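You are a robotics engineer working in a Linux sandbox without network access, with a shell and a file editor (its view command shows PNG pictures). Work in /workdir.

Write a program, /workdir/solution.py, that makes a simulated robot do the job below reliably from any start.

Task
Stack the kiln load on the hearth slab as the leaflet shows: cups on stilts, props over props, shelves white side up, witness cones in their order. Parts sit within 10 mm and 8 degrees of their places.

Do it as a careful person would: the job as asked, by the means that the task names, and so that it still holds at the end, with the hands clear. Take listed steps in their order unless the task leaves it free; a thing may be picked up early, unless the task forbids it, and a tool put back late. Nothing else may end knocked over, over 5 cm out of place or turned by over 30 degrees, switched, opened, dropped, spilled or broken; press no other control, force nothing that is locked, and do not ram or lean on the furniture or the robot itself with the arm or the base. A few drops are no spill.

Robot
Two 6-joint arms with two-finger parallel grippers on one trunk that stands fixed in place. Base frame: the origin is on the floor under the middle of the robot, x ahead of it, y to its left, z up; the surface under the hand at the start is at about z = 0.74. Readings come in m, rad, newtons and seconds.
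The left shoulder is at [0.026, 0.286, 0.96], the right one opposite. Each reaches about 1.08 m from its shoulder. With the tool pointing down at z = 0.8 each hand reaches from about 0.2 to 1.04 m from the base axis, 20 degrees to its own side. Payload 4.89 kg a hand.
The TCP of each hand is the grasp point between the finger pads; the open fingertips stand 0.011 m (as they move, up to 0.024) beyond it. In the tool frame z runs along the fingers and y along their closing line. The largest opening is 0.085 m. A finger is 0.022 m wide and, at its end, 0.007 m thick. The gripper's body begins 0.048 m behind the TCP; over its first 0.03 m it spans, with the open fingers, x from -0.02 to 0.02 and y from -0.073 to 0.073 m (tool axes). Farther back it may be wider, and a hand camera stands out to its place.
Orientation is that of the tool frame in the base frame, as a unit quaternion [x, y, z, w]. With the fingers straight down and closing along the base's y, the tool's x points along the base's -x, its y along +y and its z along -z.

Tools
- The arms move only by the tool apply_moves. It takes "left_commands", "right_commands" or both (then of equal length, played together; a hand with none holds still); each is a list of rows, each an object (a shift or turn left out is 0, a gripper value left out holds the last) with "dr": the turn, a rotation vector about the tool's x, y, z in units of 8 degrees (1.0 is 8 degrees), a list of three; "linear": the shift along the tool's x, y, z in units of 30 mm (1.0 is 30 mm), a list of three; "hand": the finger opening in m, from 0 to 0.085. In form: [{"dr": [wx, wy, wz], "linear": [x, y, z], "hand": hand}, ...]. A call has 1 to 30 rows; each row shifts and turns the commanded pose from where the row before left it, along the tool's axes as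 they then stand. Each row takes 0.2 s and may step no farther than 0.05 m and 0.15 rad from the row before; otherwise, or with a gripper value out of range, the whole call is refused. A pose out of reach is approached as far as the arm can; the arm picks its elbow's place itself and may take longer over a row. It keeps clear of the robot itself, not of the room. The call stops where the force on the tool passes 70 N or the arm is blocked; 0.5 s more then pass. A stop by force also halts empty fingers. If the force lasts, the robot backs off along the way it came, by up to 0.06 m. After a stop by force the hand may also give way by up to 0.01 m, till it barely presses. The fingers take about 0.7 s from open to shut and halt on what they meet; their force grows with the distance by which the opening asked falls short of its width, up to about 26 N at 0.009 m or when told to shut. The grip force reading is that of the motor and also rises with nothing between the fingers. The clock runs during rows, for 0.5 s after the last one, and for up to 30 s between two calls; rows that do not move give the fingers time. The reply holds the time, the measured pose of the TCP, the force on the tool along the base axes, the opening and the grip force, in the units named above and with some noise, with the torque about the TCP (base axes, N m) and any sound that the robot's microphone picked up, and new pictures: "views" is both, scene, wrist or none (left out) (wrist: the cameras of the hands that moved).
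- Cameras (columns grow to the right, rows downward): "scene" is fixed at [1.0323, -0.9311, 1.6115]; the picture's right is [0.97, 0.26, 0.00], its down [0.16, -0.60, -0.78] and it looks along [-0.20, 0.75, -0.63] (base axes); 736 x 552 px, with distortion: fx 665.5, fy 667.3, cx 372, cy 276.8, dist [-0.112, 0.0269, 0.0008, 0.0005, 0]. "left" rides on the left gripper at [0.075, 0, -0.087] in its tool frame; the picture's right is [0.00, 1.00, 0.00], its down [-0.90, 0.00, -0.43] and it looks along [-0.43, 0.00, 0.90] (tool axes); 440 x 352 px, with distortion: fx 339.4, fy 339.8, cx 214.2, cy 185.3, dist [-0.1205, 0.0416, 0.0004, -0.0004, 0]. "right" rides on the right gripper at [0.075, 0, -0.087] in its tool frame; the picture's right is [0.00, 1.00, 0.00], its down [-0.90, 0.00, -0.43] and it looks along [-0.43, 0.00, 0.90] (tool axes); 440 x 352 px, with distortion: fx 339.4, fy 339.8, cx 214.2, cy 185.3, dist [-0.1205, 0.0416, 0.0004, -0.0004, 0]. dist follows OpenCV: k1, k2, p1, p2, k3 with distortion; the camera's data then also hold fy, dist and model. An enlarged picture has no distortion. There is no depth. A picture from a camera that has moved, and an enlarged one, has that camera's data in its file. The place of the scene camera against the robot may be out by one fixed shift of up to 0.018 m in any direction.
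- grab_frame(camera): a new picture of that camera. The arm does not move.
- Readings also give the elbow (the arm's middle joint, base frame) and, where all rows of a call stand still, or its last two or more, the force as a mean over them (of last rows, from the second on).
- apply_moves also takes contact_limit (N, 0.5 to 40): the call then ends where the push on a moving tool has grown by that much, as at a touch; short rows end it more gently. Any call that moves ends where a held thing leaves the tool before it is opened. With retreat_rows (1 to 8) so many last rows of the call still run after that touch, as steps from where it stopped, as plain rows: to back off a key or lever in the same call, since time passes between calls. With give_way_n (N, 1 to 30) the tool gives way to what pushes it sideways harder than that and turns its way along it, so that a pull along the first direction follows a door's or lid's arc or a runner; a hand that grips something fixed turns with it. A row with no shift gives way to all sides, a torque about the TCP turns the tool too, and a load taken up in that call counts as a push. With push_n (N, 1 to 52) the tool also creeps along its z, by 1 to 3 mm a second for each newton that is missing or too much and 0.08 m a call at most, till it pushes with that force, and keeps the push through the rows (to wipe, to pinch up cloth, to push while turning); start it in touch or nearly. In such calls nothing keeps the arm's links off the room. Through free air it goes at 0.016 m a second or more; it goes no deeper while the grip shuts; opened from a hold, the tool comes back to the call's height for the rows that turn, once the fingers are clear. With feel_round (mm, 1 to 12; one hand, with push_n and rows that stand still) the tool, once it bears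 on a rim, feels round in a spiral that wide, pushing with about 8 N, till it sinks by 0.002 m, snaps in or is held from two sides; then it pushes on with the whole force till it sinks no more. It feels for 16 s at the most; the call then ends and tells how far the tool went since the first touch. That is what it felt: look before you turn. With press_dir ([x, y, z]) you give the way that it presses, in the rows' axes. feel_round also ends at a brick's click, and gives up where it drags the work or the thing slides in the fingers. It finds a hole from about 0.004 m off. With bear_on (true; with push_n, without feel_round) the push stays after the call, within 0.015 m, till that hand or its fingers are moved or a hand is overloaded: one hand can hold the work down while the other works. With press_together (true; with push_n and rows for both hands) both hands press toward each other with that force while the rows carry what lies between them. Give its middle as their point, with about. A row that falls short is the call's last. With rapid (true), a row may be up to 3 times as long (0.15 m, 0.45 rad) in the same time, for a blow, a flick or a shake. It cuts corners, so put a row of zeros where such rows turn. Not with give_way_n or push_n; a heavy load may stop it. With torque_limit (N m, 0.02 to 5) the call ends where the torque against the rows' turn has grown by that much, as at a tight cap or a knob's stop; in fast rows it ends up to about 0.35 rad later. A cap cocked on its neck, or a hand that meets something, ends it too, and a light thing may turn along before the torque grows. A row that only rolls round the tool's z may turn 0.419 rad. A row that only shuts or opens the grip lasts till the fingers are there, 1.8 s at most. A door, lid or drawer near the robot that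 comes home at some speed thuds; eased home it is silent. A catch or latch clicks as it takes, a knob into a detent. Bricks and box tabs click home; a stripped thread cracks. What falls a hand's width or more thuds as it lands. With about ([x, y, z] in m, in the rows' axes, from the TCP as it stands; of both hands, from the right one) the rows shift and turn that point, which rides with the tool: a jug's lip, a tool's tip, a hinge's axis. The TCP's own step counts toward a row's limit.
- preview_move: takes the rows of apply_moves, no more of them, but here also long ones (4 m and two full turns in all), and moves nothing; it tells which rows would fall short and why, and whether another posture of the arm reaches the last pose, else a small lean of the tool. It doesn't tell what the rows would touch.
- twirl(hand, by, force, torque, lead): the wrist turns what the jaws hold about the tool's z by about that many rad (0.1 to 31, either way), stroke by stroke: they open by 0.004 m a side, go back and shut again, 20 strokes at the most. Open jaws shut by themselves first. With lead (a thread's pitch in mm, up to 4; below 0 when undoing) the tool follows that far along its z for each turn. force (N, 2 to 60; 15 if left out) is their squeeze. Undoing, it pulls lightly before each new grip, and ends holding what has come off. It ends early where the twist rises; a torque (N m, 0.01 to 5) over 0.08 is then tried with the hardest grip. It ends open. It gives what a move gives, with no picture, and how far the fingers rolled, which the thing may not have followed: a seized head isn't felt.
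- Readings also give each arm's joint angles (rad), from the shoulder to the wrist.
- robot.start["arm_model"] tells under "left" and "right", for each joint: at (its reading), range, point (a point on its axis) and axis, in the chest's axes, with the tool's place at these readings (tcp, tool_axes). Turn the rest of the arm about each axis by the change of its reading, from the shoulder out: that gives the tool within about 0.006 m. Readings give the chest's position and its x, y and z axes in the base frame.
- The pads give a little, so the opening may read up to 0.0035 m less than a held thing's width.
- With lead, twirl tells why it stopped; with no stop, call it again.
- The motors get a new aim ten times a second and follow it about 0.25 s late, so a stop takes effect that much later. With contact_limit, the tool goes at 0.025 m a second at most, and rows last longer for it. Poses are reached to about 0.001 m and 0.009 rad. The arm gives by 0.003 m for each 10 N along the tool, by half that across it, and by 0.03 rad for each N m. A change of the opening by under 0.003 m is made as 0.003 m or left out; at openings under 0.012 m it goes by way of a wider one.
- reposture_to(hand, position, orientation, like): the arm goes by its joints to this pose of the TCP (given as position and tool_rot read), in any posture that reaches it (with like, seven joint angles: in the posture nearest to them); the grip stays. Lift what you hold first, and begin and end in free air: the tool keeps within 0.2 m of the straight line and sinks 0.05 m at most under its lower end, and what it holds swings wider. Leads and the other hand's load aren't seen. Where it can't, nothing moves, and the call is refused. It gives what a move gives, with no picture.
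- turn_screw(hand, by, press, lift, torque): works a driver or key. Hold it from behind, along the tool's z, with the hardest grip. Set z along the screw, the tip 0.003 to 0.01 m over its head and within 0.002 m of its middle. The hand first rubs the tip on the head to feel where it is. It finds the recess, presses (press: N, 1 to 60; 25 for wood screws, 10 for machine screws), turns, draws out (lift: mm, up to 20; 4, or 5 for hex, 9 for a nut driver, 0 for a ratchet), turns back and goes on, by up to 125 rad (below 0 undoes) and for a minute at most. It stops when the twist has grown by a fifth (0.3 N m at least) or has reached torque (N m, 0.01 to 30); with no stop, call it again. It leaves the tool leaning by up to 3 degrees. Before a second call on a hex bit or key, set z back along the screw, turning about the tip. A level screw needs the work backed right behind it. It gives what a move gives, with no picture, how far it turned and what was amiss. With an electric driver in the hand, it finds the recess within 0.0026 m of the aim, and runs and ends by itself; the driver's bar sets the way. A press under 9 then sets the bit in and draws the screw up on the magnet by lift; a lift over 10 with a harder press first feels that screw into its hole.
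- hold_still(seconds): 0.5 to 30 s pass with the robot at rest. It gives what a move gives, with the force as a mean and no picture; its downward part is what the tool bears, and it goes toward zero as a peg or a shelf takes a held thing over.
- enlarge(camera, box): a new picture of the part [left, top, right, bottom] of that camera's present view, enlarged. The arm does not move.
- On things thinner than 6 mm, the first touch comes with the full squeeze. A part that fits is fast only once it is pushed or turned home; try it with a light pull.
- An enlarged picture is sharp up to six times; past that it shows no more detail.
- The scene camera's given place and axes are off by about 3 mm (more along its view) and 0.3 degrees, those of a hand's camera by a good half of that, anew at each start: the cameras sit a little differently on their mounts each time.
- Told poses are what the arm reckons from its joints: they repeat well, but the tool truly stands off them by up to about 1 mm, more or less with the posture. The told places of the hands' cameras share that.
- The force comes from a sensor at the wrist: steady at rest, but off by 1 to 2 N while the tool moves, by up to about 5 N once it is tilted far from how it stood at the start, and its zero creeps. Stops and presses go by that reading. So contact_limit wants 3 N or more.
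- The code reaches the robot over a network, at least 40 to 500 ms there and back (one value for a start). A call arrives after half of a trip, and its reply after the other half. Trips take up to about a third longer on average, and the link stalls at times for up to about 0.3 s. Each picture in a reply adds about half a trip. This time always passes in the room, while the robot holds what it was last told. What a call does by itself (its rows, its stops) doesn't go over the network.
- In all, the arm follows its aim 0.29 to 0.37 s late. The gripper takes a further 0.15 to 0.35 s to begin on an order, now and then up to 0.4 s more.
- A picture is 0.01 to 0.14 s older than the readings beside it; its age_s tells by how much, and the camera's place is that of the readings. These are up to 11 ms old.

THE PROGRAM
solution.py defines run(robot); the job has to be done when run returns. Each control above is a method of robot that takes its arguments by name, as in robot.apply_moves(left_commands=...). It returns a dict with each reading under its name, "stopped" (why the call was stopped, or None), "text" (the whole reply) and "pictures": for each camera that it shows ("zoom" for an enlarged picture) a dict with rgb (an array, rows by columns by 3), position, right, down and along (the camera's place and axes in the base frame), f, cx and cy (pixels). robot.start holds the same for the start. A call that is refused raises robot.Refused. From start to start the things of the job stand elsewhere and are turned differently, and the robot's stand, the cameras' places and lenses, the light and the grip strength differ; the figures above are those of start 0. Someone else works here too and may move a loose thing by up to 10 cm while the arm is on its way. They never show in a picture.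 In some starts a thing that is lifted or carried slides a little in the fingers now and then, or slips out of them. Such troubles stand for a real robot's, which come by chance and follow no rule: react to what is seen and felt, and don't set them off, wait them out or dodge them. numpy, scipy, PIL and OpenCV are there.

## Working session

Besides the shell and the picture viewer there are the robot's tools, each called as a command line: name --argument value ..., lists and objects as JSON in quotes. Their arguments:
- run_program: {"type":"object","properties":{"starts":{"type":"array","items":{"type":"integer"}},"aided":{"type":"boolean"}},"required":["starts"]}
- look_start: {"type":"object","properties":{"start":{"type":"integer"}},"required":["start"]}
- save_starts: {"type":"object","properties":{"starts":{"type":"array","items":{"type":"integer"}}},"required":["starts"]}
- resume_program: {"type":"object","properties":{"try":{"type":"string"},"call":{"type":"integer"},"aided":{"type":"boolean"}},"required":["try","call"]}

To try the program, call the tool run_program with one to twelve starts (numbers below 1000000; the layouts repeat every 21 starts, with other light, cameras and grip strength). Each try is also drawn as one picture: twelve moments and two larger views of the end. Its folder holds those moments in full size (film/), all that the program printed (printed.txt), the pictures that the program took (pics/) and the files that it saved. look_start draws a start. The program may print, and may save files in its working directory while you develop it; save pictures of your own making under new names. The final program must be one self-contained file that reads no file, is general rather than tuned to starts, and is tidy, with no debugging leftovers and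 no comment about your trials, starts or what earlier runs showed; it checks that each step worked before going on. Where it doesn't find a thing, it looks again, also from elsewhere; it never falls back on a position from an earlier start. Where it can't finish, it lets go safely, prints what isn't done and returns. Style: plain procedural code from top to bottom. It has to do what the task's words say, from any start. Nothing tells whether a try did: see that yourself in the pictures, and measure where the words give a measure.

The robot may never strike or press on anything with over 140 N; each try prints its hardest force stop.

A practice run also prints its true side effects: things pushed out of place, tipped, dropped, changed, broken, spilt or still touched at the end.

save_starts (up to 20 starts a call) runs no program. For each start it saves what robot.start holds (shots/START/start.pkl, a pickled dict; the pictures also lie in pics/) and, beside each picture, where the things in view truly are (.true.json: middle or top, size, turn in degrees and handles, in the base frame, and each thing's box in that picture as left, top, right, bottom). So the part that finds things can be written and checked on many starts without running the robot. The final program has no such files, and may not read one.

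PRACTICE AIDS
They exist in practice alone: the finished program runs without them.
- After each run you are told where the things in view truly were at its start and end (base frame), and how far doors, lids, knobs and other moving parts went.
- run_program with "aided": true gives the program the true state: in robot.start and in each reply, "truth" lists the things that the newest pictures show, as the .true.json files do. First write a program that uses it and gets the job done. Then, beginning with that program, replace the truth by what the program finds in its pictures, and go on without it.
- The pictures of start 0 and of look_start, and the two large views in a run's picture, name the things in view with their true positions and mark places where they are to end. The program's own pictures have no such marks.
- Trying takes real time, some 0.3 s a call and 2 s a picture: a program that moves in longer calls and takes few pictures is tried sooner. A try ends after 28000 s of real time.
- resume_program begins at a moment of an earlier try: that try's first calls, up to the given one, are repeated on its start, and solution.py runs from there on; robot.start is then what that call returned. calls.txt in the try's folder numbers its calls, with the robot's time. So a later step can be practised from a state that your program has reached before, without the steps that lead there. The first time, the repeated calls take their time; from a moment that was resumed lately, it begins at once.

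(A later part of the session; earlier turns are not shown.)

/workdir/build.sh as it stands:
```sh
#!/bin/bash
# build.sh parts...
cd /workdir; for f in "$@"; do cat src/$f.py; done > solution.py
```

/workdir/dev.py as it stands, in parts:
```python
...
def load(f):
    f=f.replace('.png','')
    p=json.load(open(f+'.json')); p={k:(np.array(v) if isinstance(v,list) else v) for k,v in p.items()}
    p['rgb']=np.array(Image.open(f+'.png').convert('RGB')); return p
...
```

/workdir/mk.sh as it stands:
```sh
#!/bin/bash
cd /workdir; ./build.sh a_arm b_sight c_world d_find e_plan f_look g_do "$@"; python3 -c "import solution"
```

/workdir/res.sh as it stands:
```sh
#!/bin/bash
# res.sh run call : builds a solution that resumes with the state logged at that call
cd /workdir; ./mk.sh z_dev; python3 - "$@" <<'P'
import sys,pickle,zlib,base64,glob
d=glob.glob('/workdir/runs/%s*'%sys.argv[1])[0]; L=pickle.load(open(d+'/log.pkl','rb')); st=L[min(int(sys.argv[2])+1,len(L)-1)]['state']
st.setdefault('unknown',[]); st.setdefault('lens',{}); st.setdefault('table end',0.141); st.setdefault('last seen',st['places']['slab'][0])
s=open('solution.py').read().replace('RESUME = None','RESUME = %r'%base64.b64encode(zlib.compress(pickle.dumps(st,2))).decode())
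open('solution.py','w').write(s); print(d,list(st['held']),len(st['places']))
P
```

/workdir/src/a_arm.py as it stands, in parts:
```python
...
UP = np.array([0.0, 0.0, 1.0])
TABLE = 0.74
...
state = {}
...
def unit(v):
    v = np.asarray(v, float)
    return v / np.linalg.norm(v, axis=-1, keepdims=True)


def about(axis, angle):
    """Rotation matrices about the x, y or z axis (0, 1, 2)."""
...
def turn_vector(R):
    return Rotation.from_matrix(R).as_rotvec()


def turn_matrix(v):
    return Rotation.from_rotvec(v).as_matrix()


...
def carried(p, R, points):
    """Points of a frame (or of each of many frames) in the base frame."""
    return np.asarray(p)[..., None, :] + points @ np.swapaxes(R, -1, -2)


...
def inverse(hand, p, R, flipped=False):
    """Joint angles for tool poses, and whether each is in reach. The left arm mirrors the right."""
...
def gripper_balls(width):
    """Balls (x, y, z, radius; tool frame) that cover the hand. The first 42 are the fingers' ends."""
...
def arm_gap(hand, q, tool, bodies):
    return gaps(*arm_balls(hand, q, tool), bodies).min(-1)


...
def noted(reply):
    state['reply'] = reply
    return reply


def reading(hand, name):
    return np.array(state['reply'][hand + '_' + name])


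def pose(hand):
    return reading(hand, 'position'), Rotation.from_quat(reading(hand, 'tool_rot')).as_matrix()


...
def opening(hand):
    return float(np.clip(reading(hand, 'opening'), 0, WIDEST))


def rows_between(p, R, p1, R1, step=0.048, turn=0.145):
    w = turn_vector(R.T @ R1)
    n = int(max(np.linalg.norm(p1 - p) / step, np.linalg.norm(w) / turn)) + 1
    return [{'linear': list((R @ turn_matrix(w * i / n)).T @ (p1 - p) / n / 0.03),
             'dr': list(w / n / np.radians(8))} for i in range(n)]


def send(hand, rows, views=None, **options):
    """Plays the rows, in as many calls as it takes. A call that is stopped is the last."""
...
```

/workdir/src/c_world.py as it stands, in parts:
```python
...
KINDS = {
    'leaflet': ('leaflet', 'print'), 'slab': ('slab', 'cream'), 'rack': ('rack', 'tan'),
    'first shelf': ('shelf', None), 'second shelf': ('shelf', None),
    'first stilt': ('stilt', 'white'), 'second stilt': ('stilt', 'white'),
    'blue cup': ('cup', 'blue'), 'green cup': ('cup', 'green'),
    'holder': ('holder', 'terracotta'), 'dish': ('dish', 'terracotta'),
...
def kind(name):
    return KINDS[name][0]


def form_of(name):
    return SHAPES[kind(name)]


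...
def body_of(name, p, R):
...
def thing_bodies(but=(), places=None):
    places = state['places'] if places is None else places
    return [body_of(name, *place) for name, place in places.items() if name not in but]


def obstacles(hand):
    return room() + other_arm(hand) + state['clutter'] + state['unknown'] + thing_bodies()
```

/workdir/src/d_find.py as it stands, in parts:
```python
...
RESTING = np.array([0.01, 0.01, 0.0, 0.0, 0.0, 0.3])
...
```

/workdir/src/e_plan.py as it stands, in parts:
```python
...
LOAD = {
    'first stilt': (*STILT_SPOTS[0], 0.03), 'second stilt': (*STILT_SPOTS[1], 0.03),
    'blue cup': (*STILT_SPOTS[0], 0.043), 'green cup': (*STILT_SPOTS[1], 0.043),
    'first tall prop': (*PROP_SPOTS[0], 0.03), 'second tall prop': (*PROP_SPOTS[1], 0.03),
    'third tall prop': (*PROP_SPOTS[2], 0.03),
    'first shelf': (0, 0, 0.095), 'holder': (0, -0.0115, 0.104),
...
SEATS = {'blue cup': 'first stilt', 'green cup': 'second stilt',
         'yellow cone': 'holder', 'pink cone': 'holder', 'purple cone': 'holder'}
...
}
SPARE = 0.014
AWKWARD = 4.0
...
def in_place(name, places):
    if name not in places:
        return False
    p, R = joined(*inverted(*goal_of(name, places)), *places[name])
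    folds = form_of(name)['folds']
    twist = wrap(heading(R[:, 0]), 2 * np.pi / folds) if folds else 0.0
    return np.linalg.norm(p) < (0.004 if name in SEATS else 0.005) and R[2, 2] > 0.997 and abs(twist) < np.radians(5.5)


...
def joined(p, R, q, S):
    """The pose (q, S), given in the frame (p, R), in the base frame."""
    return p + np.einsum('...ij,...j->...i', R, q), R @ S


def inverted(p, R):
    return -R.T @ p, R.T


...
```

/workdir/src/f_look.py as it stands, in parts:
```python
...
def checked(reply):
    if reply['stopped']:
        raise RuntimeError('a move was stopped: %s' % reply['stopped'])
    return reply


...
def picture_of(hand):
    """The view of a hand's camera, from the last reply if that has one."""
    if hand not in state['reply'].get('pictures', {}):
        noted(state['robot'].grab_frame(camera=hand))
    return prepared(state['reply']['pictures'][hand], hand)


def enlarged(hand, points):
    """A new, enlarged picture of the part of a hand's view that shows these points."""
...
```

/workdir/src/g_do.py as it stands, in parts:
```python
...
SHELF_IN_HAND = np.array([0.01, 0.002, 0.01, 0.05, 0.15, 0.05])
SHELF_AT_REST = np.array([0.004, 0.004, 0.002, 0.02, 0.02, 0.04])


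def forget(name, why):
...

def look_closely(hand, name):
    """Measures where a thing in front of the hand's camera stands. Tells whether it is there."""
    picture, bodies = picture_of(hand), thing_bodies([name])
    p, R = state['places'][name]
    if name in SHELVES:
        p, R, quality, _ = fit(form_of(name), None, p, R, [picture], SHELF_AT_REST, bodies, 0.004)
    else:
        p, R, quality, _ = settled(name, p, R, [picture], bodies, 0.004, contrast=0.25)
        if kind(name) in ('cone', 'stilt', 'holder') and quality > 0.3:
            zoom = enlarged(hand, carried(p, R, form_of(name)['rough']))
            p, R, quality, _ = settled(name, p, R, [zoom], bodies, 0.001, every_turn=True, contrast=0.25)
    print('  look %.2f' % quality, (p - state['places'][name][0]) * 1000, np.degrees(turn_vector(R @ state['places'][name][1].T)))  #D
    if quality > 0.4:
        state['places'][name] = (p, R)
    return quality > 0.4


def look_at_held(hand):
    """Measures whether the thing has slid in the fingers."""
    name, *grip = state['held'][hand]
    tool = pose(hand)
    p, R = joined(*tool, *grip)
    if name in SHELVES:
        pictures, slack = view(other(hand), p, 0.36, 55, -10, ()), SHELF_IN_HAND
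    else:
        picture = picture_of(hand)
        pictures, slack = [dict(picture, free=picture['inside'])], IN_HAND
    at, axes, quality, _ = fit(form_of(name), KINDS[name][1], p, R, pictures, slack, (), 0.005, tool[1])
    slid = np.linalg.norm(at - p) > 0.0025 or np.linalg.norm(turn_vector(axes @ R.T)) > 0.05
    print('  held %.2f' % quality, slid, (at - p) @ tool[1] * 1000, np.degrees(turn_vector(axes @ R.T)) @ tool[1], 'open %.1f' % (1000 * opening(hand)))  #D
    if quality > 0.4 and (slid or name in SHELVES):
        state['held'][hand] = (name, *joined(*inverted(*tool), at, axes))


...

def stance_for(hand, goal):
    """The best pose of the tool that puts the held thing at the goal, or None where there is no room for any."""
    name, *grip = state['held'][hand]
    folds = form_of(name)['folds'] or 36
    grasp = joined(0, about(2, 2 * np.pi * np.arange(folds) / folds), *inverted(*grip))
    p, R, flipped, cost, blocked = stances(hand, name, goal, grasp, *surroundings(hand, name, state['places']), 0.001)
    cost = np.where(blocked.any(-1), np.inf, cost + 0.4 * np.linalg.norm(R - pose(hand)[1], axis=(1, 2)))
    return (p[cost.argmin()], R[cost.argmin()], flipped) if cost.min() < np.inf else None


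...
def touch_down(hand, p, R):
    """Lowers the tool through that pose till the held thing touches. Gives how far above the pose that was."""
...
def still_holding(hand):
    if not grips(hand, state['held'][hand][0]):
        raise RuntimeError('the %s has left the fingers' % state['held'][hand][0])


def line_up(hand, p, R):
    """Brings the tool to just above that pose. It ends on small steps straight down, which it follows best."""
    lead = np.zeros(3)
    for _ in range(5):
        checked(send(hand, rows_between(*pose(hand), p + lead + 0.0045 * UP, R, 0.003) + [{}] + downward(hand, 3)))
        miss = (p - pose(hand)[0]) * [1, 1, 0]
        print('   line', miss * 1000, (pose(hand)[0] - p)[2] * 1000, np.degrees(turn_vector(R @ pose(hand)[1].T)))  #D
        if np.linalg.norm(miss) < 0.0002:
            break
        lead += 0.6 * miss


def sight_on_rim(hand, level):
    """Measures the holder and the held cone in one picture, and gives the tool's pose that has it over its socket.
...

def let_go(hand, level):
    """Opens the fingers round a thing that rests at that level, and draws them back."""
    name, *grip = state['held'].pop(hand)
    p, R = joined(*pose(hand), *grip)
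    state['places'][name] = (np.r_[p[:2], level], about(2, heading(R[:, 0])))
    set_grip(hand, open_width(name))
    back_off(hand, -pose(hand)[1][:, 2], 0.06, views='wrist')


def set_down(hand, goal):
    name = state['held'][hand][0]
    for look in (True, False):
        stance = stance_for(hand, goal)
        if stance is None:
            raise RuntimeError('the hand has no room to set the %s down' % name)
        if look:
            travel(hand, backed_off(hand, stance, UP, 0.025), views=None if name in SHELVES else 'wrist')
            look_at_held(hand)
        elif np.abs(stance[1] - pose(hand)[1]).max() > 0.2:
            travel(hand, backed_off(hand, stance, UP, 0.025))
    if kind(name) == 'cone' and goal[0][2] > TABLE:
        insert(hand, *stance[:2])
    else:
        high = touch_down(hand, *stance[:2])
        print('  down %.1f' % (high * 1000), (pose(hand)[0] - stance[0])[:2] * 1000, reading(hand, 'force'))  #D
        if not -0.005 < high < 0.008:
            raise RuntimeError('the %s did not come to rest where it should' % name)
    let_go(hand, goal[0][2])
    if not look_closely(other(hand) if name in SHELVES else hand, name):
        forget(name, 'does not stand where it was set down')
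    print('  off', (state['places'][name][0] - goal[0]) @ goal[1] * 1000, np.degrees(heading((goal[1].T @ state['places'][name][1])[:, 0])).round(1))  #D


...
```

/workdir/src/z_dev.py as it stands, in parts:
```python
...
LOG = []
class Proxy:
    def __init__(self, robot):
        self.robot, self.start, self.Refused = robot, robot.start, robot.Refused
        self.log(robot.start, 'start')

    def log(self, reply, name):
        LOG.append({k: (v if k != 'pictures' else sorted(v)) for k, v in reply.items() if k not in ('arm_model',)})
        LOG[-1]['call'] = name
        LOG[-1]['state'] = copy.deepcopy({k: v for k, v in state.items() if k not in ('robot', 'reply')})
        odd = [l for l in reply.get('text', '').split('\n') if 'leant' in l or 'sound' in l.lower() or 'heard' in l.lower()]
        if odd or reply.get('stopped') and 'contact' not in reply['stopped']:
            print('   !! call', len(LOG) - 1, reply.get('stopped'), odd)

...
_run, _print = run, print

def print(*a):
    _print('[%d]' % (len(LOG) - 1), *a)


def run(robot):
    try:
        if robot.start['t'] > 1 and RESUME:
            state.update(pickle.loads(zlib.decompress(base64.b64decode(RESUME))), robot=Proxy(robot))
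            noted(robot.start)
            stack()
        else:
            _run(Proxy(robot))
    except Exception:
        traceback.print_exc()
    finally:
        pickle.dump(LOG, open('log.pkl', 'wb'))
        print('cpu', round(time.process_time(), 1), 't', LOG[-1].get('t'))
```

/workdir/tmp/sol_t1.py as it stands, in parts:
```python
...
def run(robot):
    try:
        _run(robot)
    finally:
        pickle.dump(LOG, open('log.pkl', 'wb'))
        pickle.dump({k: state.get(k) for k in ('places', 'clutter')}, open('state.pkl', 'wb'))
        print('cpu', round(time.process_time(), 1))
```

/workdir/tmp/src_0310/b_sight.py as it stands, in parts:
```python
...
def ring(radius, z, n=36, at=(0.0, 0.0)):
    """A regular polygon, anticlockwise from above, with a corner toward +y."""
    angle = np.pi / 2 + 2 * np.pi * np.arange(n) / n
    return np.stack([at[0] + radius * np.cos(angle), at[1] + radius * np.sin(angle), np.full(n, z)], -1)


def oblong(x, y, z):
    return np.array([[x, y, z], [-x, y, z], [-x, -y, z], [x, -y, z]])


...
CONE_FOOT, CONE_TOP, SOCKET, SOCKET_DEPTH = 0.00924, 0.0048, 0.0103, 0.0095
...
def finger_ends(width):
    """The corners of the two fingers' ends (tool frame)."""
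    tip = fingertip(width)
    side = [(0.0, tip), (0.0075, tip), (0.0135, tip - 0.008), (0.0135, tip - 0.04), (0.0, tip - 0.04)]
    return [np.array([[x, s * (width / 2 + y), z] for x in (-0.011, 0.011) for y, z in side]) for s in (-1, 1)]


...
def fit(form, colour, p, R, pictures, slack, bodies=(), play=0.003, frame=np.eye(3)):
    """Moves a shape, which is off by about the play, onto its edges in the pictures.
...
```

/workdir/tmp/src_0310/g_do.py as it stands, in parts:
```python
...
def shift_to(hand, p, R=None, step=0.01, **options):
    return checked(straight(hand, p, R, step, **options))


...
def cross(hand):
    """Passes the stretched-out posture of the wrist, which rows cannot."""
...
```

View /workdir/tmp/m.png

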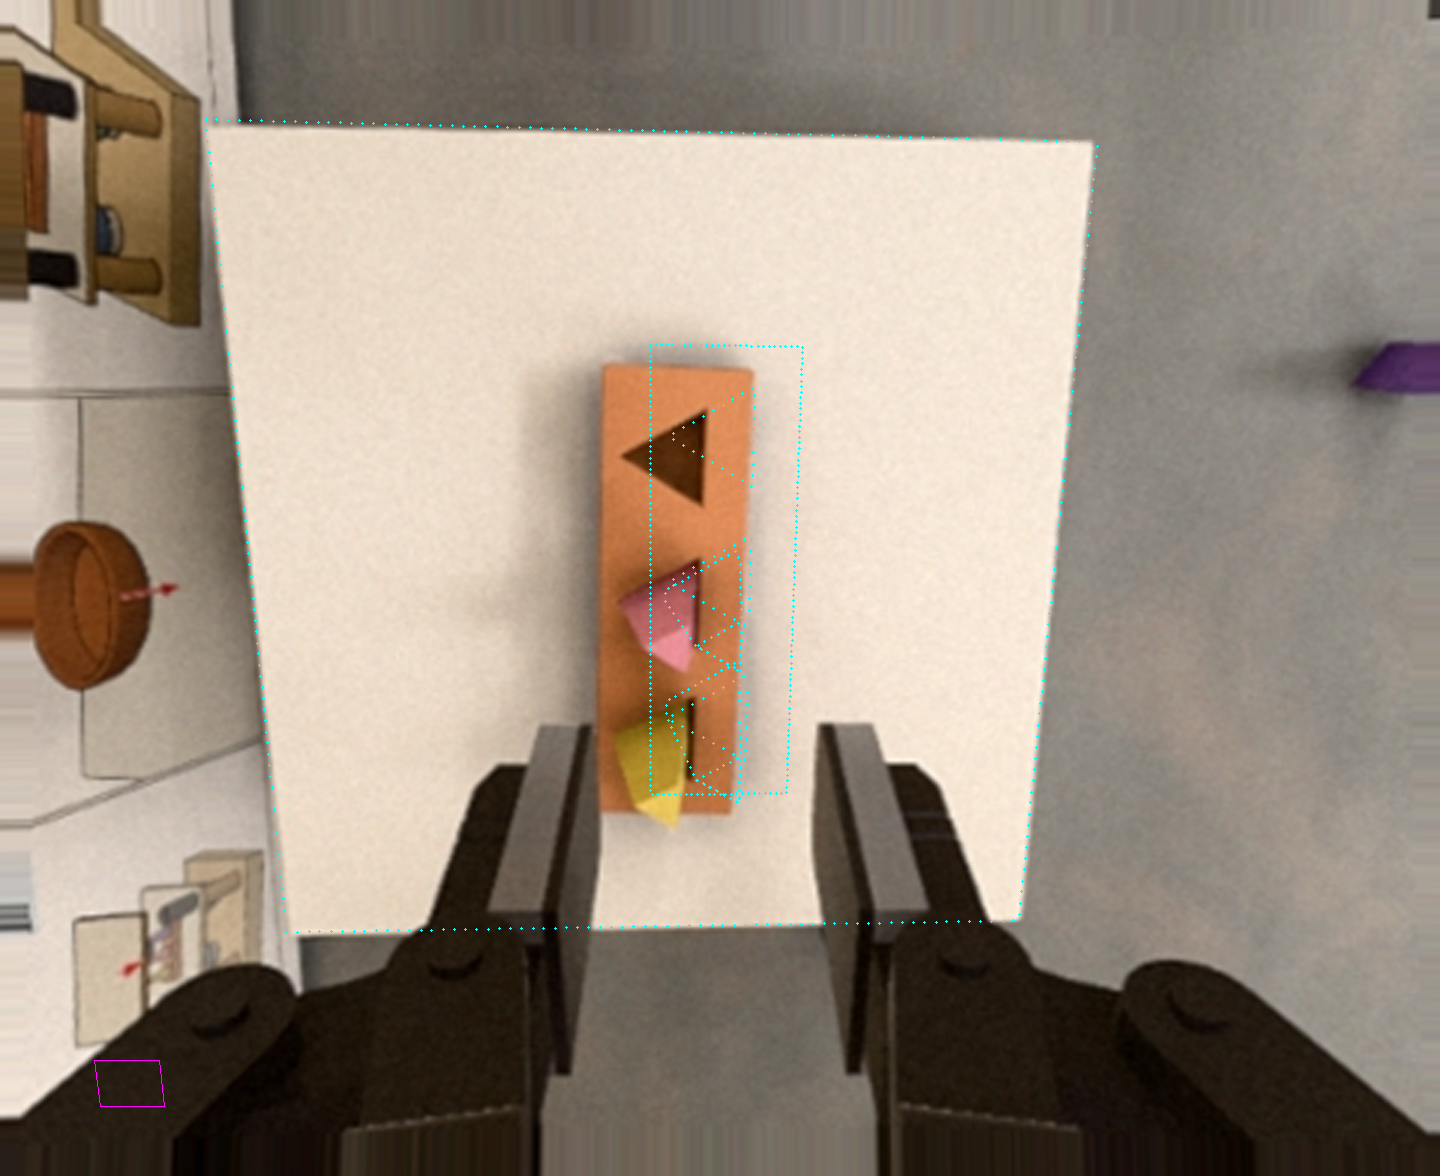

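```bash
cd /workdir && python3 - <<'P'
import re
s=open('src/g_do.py').read()
a=s.index('def line_up('); b=s.index('def let_go(')
s=s[:a]+'''def sight_on_rim(hand):
    """Measures the holder and the held cone, which rests on it, in one picture. Gives the tool's pose that has
    the cone's foot in the mouth of its socket."""
    name, *grip = state['held'][hand]
    tool, top = pose(hand), form_of('holder')['height']
    p, R = joined(*tool, *grip)
    holder = state['places']['holder']
    zoom = enlarged(hand, np.concatenate([carried(p, R, form_of(name)['rough']), carried(*holder, oblong(0.043, 0.0135, top))]))
    others = [body_of(name, p, R)] + thing_bodies(['holder'])
    *holder, sure, _ = fit(form_of('holder'), 'terracotta', *holder, [zoom], RESTING + [0, 0, 0.0005, 0, 0, 0], others, 0.002)
    p[2] = holder[0][2] + top
    p, R, quality, _ = fit(form_of(name), KINDS[name][1], p, R, [dict(zoom, free=zoom['inside'])], ON_RIM, (), 0.002)
    socket = joined(*holder, np.r_[np.subtract(LOAD[name], LOAD['holder'])[:2], top], np.eye(3))
    turns = socket[1] @ about(2, np.radians([0, 120, 240]))
    turn = turns[np.einsum('nij,ij->n', turns, R).argmax()] @ R.T
    print('   rim %.2f %.2f' % (sure, quality), 'holder', (holder[0] - state['places']['holder'][0]) * 1000, 'cone', (p - joined(*tool, *grip)[0]) * 1000, 'to go', (socket[0] - p) * 1000, np.degrees(turn_vector(turn)))  #D
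    if min(sure, quality) < 0.3:
        raise RuntimeError('the %s does not show over its socket' % name)
    note_place('holder', np.r_[holder[0][:2], state['places']['holder'][0][2]], holder[1])
    state['held'][hand] = (name, *joined(*inverted(*tool), p, R))
    return socket[0] + turn @ (tool[0] - p), turn @ tool[1]


def lead_in(hand, p, R):
    """From the tool's pose at the socket's mouth: leans the cone, dips one corner in, draws that into the socket's
    corner, rights the cone and lowers it till the fingers are just over the holder. Tells whether it went freely."""
    foot, axes = joined(p, R, *state['held'][hand][1:])
    deepest = np.clip(carried(p, R, np.concatenate(finger_ends(opening(hand))))[:, 2].min() - foot[2] - 0.001, 0.003, 0.007)
    ways = []
    for corner in carried(foot, axes, ring(CONE_FOOT, 0, 3)):
        out = unit(corner - foot)
        turns = turn_matrix(np.radians(WAY_IN[:, :1]) * np.cross(UP, out))
        points = corner + WAY_IN[:, 1:2] * out - np.minimum(WAY_IN[:, 2:], deepest) * UP + turns @ (p - corner)
        q, ok = inverse(hand, points[3], turns[3] @ R)
        ways.append((ok * arm_gap(hand, q, gripper_balls(opening(hand)), obstacles(hand)), list(zip(points, turns @ R))))
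    way = max(ways, key=lambda option: option[0])[1]
    print('   ways', np.array([w[0] for w in ways]) * 1000, 'deepest %.1f' % (1000 * deepest))  #D
    lifted = (pose(hand)[0] + 0.004 * UP, pose(hand)[1])
    checked(send(hand, rows_between(*pose(hand), *lifted, 0.002) + rows_between(*lifted, *way[0], 0.002, 0.05)))
    print('   start', (pose(hand)[0] - way[0][0]) * 1000)  #D
    rows = [row for a, b in zip([pose(hand)] + way[1:], way[1:]) for row in rows_between(*a, *b, 0.0015, 0.035)]
    stopped = send(hand, rows, contact_limit=4)['stopped']
    print('   end', len(rows), (pose(hand)[0] - way[-1][0]) * 1000, reading(hand, 'force'))  #D
    return not stopped


def insert(hand, p, R):
    """Sets a cone on the rim beside its socket, measures it there, and leads it in."""
    p = p + SOCKET_DEPTH * UP
    for _ in range(3):
        high = touch_down(hand, p + 0.0035 * unit(R[:, 0] * [1, 1, 0]), R)
        print('   level %.1f' % (1000 * high))  #D
        if not -0.0045 < high < 0.008:
            raise RuntimeError('the cone did not meet the holder')
        p, R = sight_on_rim(hand)
        if lead_in(hand, p, R):
            return still_holding(hand)
        shift_to(hand, pose(hand)[0] + 0.015 * UP, step=0.004)
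    raise RuntimeError('the cone does not go into its socket')


'''+s[b:]
s=s.replace('''SHELF_AT_REST = np.array([0.004, 0.004, 0.002, 0.02, 0.02, 0.04])
''','''SHELF_AT_REST = np.array([0.004, 0.004, 0.002, 0.02, 0.02, 0.04])
ON_RIM = np.array([0.004, 0.004, 0.0, 0.05, 0.05, 0.05])
''')
s=s.replace('''def stance_for(hand, goal):''','''# A cone's way into its socket: its lean toward one corner (degrees), that corner's shift outward, and its depth.
WAY_IN = np.array([[16, -0.0035, -0.003], [16, -0.0035, 0.0013], [16, -0.0025, 0.002], [16, 0.0011, 0.0022],
                   [6, 0.0011, 0.0025], [0, 0.0007, 0.003], [0, 0.0007, 0.007]])


def stance_for(hand, goal):''')
s=s.replace('''def look_closely(hand, name):
    """Measures where a thing in front of the hand's camera stands. Tells whether it is there."""
''','''def note_place(name, p, R):
    """Notes where a thing stands, and that what is seated in it has gone along."""
    places = state['places']
    for part in [part for part, seat in SEATS.items() if seat == name and in_place(part, places)]:
        places[part] = joined(p, R, *joined(*inverted(*places[name]), *places[part]))
    places[name] = (p, R)


def look_closely(hand, name):
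    """Measures where a thing in front of the hand's camera stands. Tells whether it is there."""
''')
s=s.replace('''    if quality > 0.4:
        state['places'][name] = (p, R)
    return''','''    if quality > 0.4:
        note_place(name, p, R)
    return''')
s=s.replace('''    slid = np.linalg.norm(at - p) > 0.0025 or''','''    across = np.cross(at - p, unit(p - pictures[0]['eye'])) if pictures else 0.0
    slid = np.linalg.norm(across) > 0.002 or''')
s=s.replace('''    let_go(hand, goal[0][2])
''','''    let_go(hand, goal[0][2])
    if kind(name) == 'cone' and goal[0][2] > TABLE:
        look_closely(hand, 'holder')
''')
open('src/g_do.py','w').write(s)
s=open('src/e_plan.py').read()
s=s.replace('''    return np.linalg.norm(p) < (0.004 if name in SEATS else 0.005) and R[2, 2] > 0.997 and abs(twist) < np.radians(5.5)''','''    return np.linalg.norm(p) < LEEWAY.get(kind(name), 0.006) and R[2, 2] > 0.997 and abs(twist) < np.radians(6)''')
s=s.replace('''SPARE = 0.014''','''LEEWAY = {'stilt': 0.004, 'cup': 0.004, 'cone': 0.004, 'holder': 0.0075}
SPARE = 0.014''')
open('src/e_plan.py','w').write(s)
s=open('src/z_dev.py').read()
s=s.replace("and 'contact' not in reply['stopped']","and 'as much as was asked' not in reply['stopped']")
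open('src/z_dev.py','w').write(s)
P
./res.sh 026 145
```

```text
/workdir/runs/026_start1 [] 20
```

resume_program --try "026_start1" --call 145

```text
start 1: the program ran to its end; ended at 777 s after 102 calls; force stops 0; side effects: none; picture: runs/030_start1/film.png
truly, at the start (base frame, m): hearth slab middle [0.808, 0.07, 0.755], turned -44.0 degrees; tall kiln prop middle [0.558, -0.005, 0.772], turned -55.0 degrees; short kiln prop middle [0.755, 0.332, 0.765], turned -37.0 degrees; tall kiln prop middle [0.705, 0.229, 0.772], turned -94.0 degrees; short kiln prop middle [0.674, 0.111, 0.765], turned 48.0 degrees; tall kiln prop middle [0.554, 0.084, 0.772], turned 84.0 degrees; short kiln prop middle [0.475, 0.166, 0.765], turned -167.0 degrees; kiln stilt middle [0.525, 0.203, 0.746], turned 1.0 degrees; chalky espresso cup middle [0.581, -0.083, 0.761], turned -105.0 degrees; kiln stilt middle [0.655, 0.17, 0.746], turned -57.0 degrees; chalky espresso cup middle [0.674, 0.322, 0.761], turned -97.0 degrees; kiln shelf middle [1.001, -0.109, 0.826], turned 135.0 degrees; kiln shelf middle [1.036, -0.142, 0.826], turned 135.0 degrees; cone holder middle [0.753, -0.081, 0.746], turned -81.0 degrees; witness cone middle [0.742, -0.249, 0.76], turned -102.0 degrees; witness cone middle [0.872, -0.108, 0.76], turned -25.0 degrees
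truly, at the end (base frame, m): hearth slab middle [0.808, 0.07, 0.755], turned -44.0 degrees; tall kiln prop middle [0.811, -0.015, 0.802], turned 122.0 degrees; short kiln prop middle [0.722, 0.066, 0.869], turned -33.0 degrees; tall kiln prop middle [0.724, 0.066, 0.802], turned -142.0 degrees; short kiln prop middle [0.811, -0.015, 0.869], turned 48.0 degrees; short kiln prop middle [0.851, 0.115, 0.869], turned 156.0 degrees; kiln stilt middle [0.846, 0.044, 0.776], turned -163.0 degrees; chalky espresso cup middle [0.782, 0.105, 0.804], turned -175.0 degrees; kiln stilt middle [0.782, 0.105, 0.776], turned -163.0 degrees; chalky espresso cup middle [0.846, 0.044, 0.804], turned -60.0 degrees; kiln shelf middle [0.808, 0.07, 0.839], turned -134.0 degrees; kiln shelf middle [0.808, 0.07, 0.898], turned -133.0 degrees; cone holder middle [0.802, 0.058, 0.85], turned -43.0 degrees; witness cone middle [0.784, 0.079, 0.868], turned -42.0 degrees; witness cone middle [0.803, 0.056, 0.868], turned -161.0 degrees; witness cone middle [0.819, 0.041, 0.868], turned 78.0 degrees
-0.5  2.5 -0. ] 119.9
[64] second short prop right 1.2 tilt 45  
[65]   look 0.86 [ 1.4  0.9 -0. ] [-0.  0. -0.]
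[68]   grip 25.5 32.9 [-0.   0.7  0.3]
[70]   held 0.85 False [-0.6  0.1  0.3] [ 0.  -2.6 -0. ] open 25.5
[73]   down -0.4 [ 0.3 -0. ] [ 2.4 -3.   2.1]
[75]   look 0.88 [-0.6 -0.5 -0. ] [-0.  0.  0.]
[75]   off [ 0.1 -0.6 -0. ] 160.1
[75] third short prop right 0.1 tilt 24  
[76]   look 0.89 [ 0.5  0.7 -0. ] [-0.  0. -0.]
[79]   grip 25.9 38.6 [-0.   0.4 -0.3]
[81]   held 0.81 False [-0.6  0.7  0.7] [ 0.1  0.6 -0.1] open 25.9
[84]   down 0.2 [-0.   0.6] [ 0.7 -1.4  1.4]
[86]   look 0.87 [ 0.6  0.3 -0. ] [-0.  0.  0.]
[86]   off [-0.2  1.2 -0. ] 40.3
[86] second shelf right 0.9 tilt 40  
[87]   look 0.85 [-0.5 -0.6 -0.6] [-0.4  0.4 -0.1]
[90]   grip 8.9 40.3 [-0.3 -0.4  0.1]
[96]   held 0.89 True [-2.4 -0.1  2.8] [ 0.1 -0.5 -0.8] open 9.2
[99]   down 0.4 [0.  0.1] [ 3.7 -3.8 -2.8]
Traceback (most recent call last):
  File "solution.py", line 1709, in run
    stack()
    ~~~~~^^
  File "solution.py", line 1662, in stack
    if not attempt(advance, name, setbacks[name]):
           ~~~~~~~^^^^^^^^^^^^^^^^^^^^^^^^^^^^^^^
  File "solution.py", line 1643, in attempt
    action(*arguments)
    ~~~~~~^^^^^^^^^^^^
  File "solution.py", line 1637, in advance
    set_down(plan['hand'], plan['goal'] or resting_place(plan['hand']))
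    ~~~~~~~~^^^^^^^^^^^^^^^^^^^^^^^^^^^^^^^^^^^^^^^^^^^^^^^^^^^^^^^^^^^
  File "solution.py", line 1604, in set_down
    if not look_closely(other(hand) if name in SHELVES else hand, name):
           ~~~~~~~~~~~~^^^^^^^^^^^^^^^^^^^^^^^^^^^^^^^^^^^^^^^^^^^^^^^^
  File "solution.py", line 1384, in look_closely
    picture, bodies = picture_of(hand), thing_bodies([name])
                      ~~~~~~~~~~^^^^^^
  File "solution.py", line 1260, in picture_of
    return prepared(state['reply']['pictures'][hand], hand)
  File "solution.py", line 477, in prepared
    picture = {'camera': camera, 'rgb': rgb, 'f': float(raw['f']), 'centre': centre, 'tool': pose(camera),
                                                                                             ~~~~^^^^^^^^
  File "solution.py", line 269, in pose
    return reading(hand, 'position'), Rotation.from_quat(reading(hand, 'tool_rot')).as_matrix()
           ~~~~~~~^^^^^^^^^^^^^^^^^^
  File "solution.py", line 265, in reading
    return np.array(state['reply'][hand + '_' + name])
                    ~~~~~~~~~~~~~~^^^^^^^^^^^^^^^^^^^
KeyError: 'left_position'
[102] cpu 18.8 t None
```

```bash
cd /workdir && head -62 runs/030_start1/printed.txt | cut -c1-200; python3 - <<'P'
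import pickle
L=pickle.load(open('/workdir/runs/030_start1/log.pkl','rb'))
print({k:v for k,v in L[-1].items() if k!='state'})
print(L[-2]['text'])
P
```

```text
[0] yellow cone right 1.4 tilt 12  
[3]   look 0.93 [-0.6  1.  -0. ] [0.  0.  3.2]
[6]   grip 14.1 38.1 [-0.4 -0.2  0.3]
[8]   held 0.84 False [-1.2  0.1  2.5] [-0.   0.5 -0. ] open 14.1
[11]    level 0.8
[12]    rim 0.95 0.83 holder [ 0.4 -0.1  0.4] cone [ 0.3  0.4 -0.5] to go [-2.1  1.7  0. ] [-0.  -0.2  1.9]
[12]    ways [5.6 0.  3.2] deepest 4.0
[13]    start [ 1.  -0.2  0.1]
[14]    end 17 [-0.4  0.4 -0.3] [ 0.3 -0.5  1.2]
[17]   look 0.95 [ 0.4 -1.3  0. ] [-0. -0.  1.]
[18]   look 0.61 [-0.1  0.9  0. ] [-0.   0.  -0.6]
[18]   off [ 1.  -0.4  0. ] -119.2
[18] pink cone right 2.2 tilt 12  
[21]   look 0.91 [ 0.5  0.2 -0. ] [-0.   0.   1.5]
[24]   grip 14.1 39.5 [ 0.2 -0.2  0. ]
[27]   held 0.61 False [ 2.9  0.4 -0.8] [ 0.1 -1.3  0. ] open 13.7
[30]    level 1.2
[31]    rim 0.93 0.90 holder [0.  0.1 0.1] cone [ 1.1 -0.8 -1.1] to go [-3.5  3.1  0. ] [-1.3  1.5  1.4]
[31]    ways [ 6.8 -0.  -2.3] deepest 4.5
[32]    start [0.4 0.2 0.7]
[33]    end 18 [-0.   0.3 -0.9] [ 0.1 -1.1  0.7]
[36]   look 0.92 [ 0.9 -1.   0. ] [-0.  -0.   0.3]
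[37]   look 0.85 [-0.6  0.7  0. ] [0. 0. 1.]
[37]   off [ 0.8 -0.1  0. ] -118.9
[37] purple cone right 2.0 tilt 12  
[39]   look 0.88 [-0.2  0.3 -0. ] [-0.   0.  -0.2]
[42]   grip 13.7 31.0 [0.4 0.1 0.1]
[44]   held 0.81 False [ 2.7  0.5 -3.2] [ 0.1 -1.3  0. ] open 13.7
[47]    level 1.5
[48]    rim 0.88 0.85 holder [-0.5  0.1 -0.1] cone [-0.1  0.  -1.6] to go [-3.3  2.4 -0. ] [-0.8  1.8  0.2]
[48]    ways [-0.1  6.5 -0. ] deepest 5.2
[49]    start [ 0.4 -0.3 -0.4]
[50]    end 17 [-0.9  0.6 -0.3] [ 0.4 -0.5  1. ]
[52]   look 0.16 [ 0.7 -0.3 -0. ] [ 0.  -0.   0.1]
[53]   look 0.84 [ 0.8 -0.2  0. ] [-0.   0.   0.3]
[53]   off [-0.3 -0.3  0. ] 120.2
[53] first short prop right 0.1 tilt 24  
[54]   look 0.84 [ 0.9 -0.1 -0. ] [ 0.  0. -0.]
[57]   grip 25.5 32.4 [-0.3 -0.2  0.2]
[59]   held 0.87 False [-2.3 -0.5  2.2] [-0.   1.1  0. ] open 25.5
[62]   down 0.6 [0.3 0. ] [ 1.  -0.9  1.6]
[64]   look 0.85 [ 1.  2. -0.] [-0. -0. -0.]
[64]   off [-0.5  2.5 -0. ] 119.9
[64] second short prop right 1.2 tilt 45  
[65]   look 0.86 [ 1.4  0.9 -0. ] [-0.  0. -0.]
[68]   grip 25.5 32.9 [-0.   0.7  0.3]
[70]   held 0.85 False [-0.6  0.1  0.3] [ 0.  -2.6 -0. ] open 25.5
[73]   down -0.4 [ 0.3 -0. ] [ 2.4 -3.   2.1]
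[75]   look 0.88 [-0.6 -0.5 -0. ] [-0.  0.  0.]
[75]   off [ 0.1 -0.6 -0. ] 160.1
[75] third short prop right 0.1 tilt 24  
[76]   look 0.89 [ 0.5  0.7 -0. ] [-0.  0. -0.]
[79]   grip 25.9 38.6 [-0.   0.4 -0.3]
[81]   held 0.81 False [-0.6  0.7  0.7] [ 0.1  0.6 -0.1] open 25.9
[84]   down 0.2 [-0.   0.6] [ 0.7 -1.4  1.4]
[86]   look 0.87 [ 0.6  0.3 -0. ] [-0.  0.  0.]
[86]   off [-0.2  1.2 -0. ] 40.3
[86] second shelf right 0.9 tilt 40  
[87]   look 0.85 [-0.5 -0.6 -0.6] [-0.4  0.4 -0.1]
[90]   grip 8.9 40.3 [-0.3 -0.4  0.1]
[96]   held 0.89 True [-2.4 -0.1  2.8] [ 0.1 -0.5 -0.8] open 9.2
[99]   down 0.4 [0.  0.1] [ 3.7 -3.8 -2.8]
{'stopped': None, 'text': 'taken', 'taken': '', 'pictures': ['left'], 'call': 'grab_frame'}
t: 776.5
left_position: [0.6979, 0.0989, 1.1473]
left_tool_rot: [0.129, 0.983, -0.018, 0.129]
left_force: [-1.2, -0.6, 0.1]
left_ft_torque: [0.08, -0.16, 0.03]
left_opening: 0.0851
left_grip_force: 0.0
left_joint angles: [0.278, 0.361, 0.0, 1.215, 1.84, 1.573, 0.017]
left_elbow: [0.203, 0.3719, 1.357]
right_position: [0.6847, 0.0138, 0.8984]
right_tool_rot: [0.472, 0.526, 0.535, 0.464]
right_force: [3.8, -4.2, -0.8]
right_ft_torque: [0.11, -0.06, 0.76]
right_opening: 0.0237
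right_grip_force: 0.0
right_joint angles: [0.567, 0.702, 0.0, 1.691, 0.822, -2.014, -1.553]
right_elbow: [0.287, -0.2669, 1.285]
right joints allow a turn about the tool's z of: [4.538, -1.396]
chest position: [-0.0001, -0.0, 0.96]
chest axes: [[1.0, 0.0, 0.0], [0.0, 1.0, 0.0], [0.0, 0.0, 1.0]]
```

```bash
cd /workdir && python3 - <<'P'
s=open('src/f_look.py').read()
s=s.replace('''        noted(state['robot'].grab_frame(camera=hand))
''','''        state['reply'] = dict(state['reply'], pictures=state['robot'].grab_frame(camera=hand)['pictures'])
''')
open('src/f_look.py','w').write(s)
s=open('src/z_dev.py').read()
s=s.replace('''def print(*a):
    _print('[%d]' % (len(LOG) - 1), *a)
''','''DBG = []


def print(*a):
    DBG.append(' '.join(['[%d]' % (len(LOG) - 1)] + [str(x) for x in a]))
''')
s=s.replace('''        traceback.print_exc()
    finally:
''','''        print('CRASH', traceback.format_exc())
    finally:
        try:
            Proxy(robot).grab_frame(camera='scene')
        except Exception:
            pass
''')
s=s.replace('''        print('cpu', round(time.process_time(), 1), 't', LOG[-1].get('t'))''','''        print('cpu', round(time.process_time(), 1))
        open('dbg.txt', 'w').write('\\n'.join(DBG) + '\\n')
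        _print('\\n'.join([l[:110] for l in DBG if 'Trouble' in l][:4] + [DBG[-2][-200:]]))''')
s=s.replace('''        self.log(robot.start, 'start')''','''        if not LOG:
            self.log(robot.start, 'start')''')
open('src/z_dev.py','w').write(s)
P
./mk.sh z_dev
```

```text
(no output)
```

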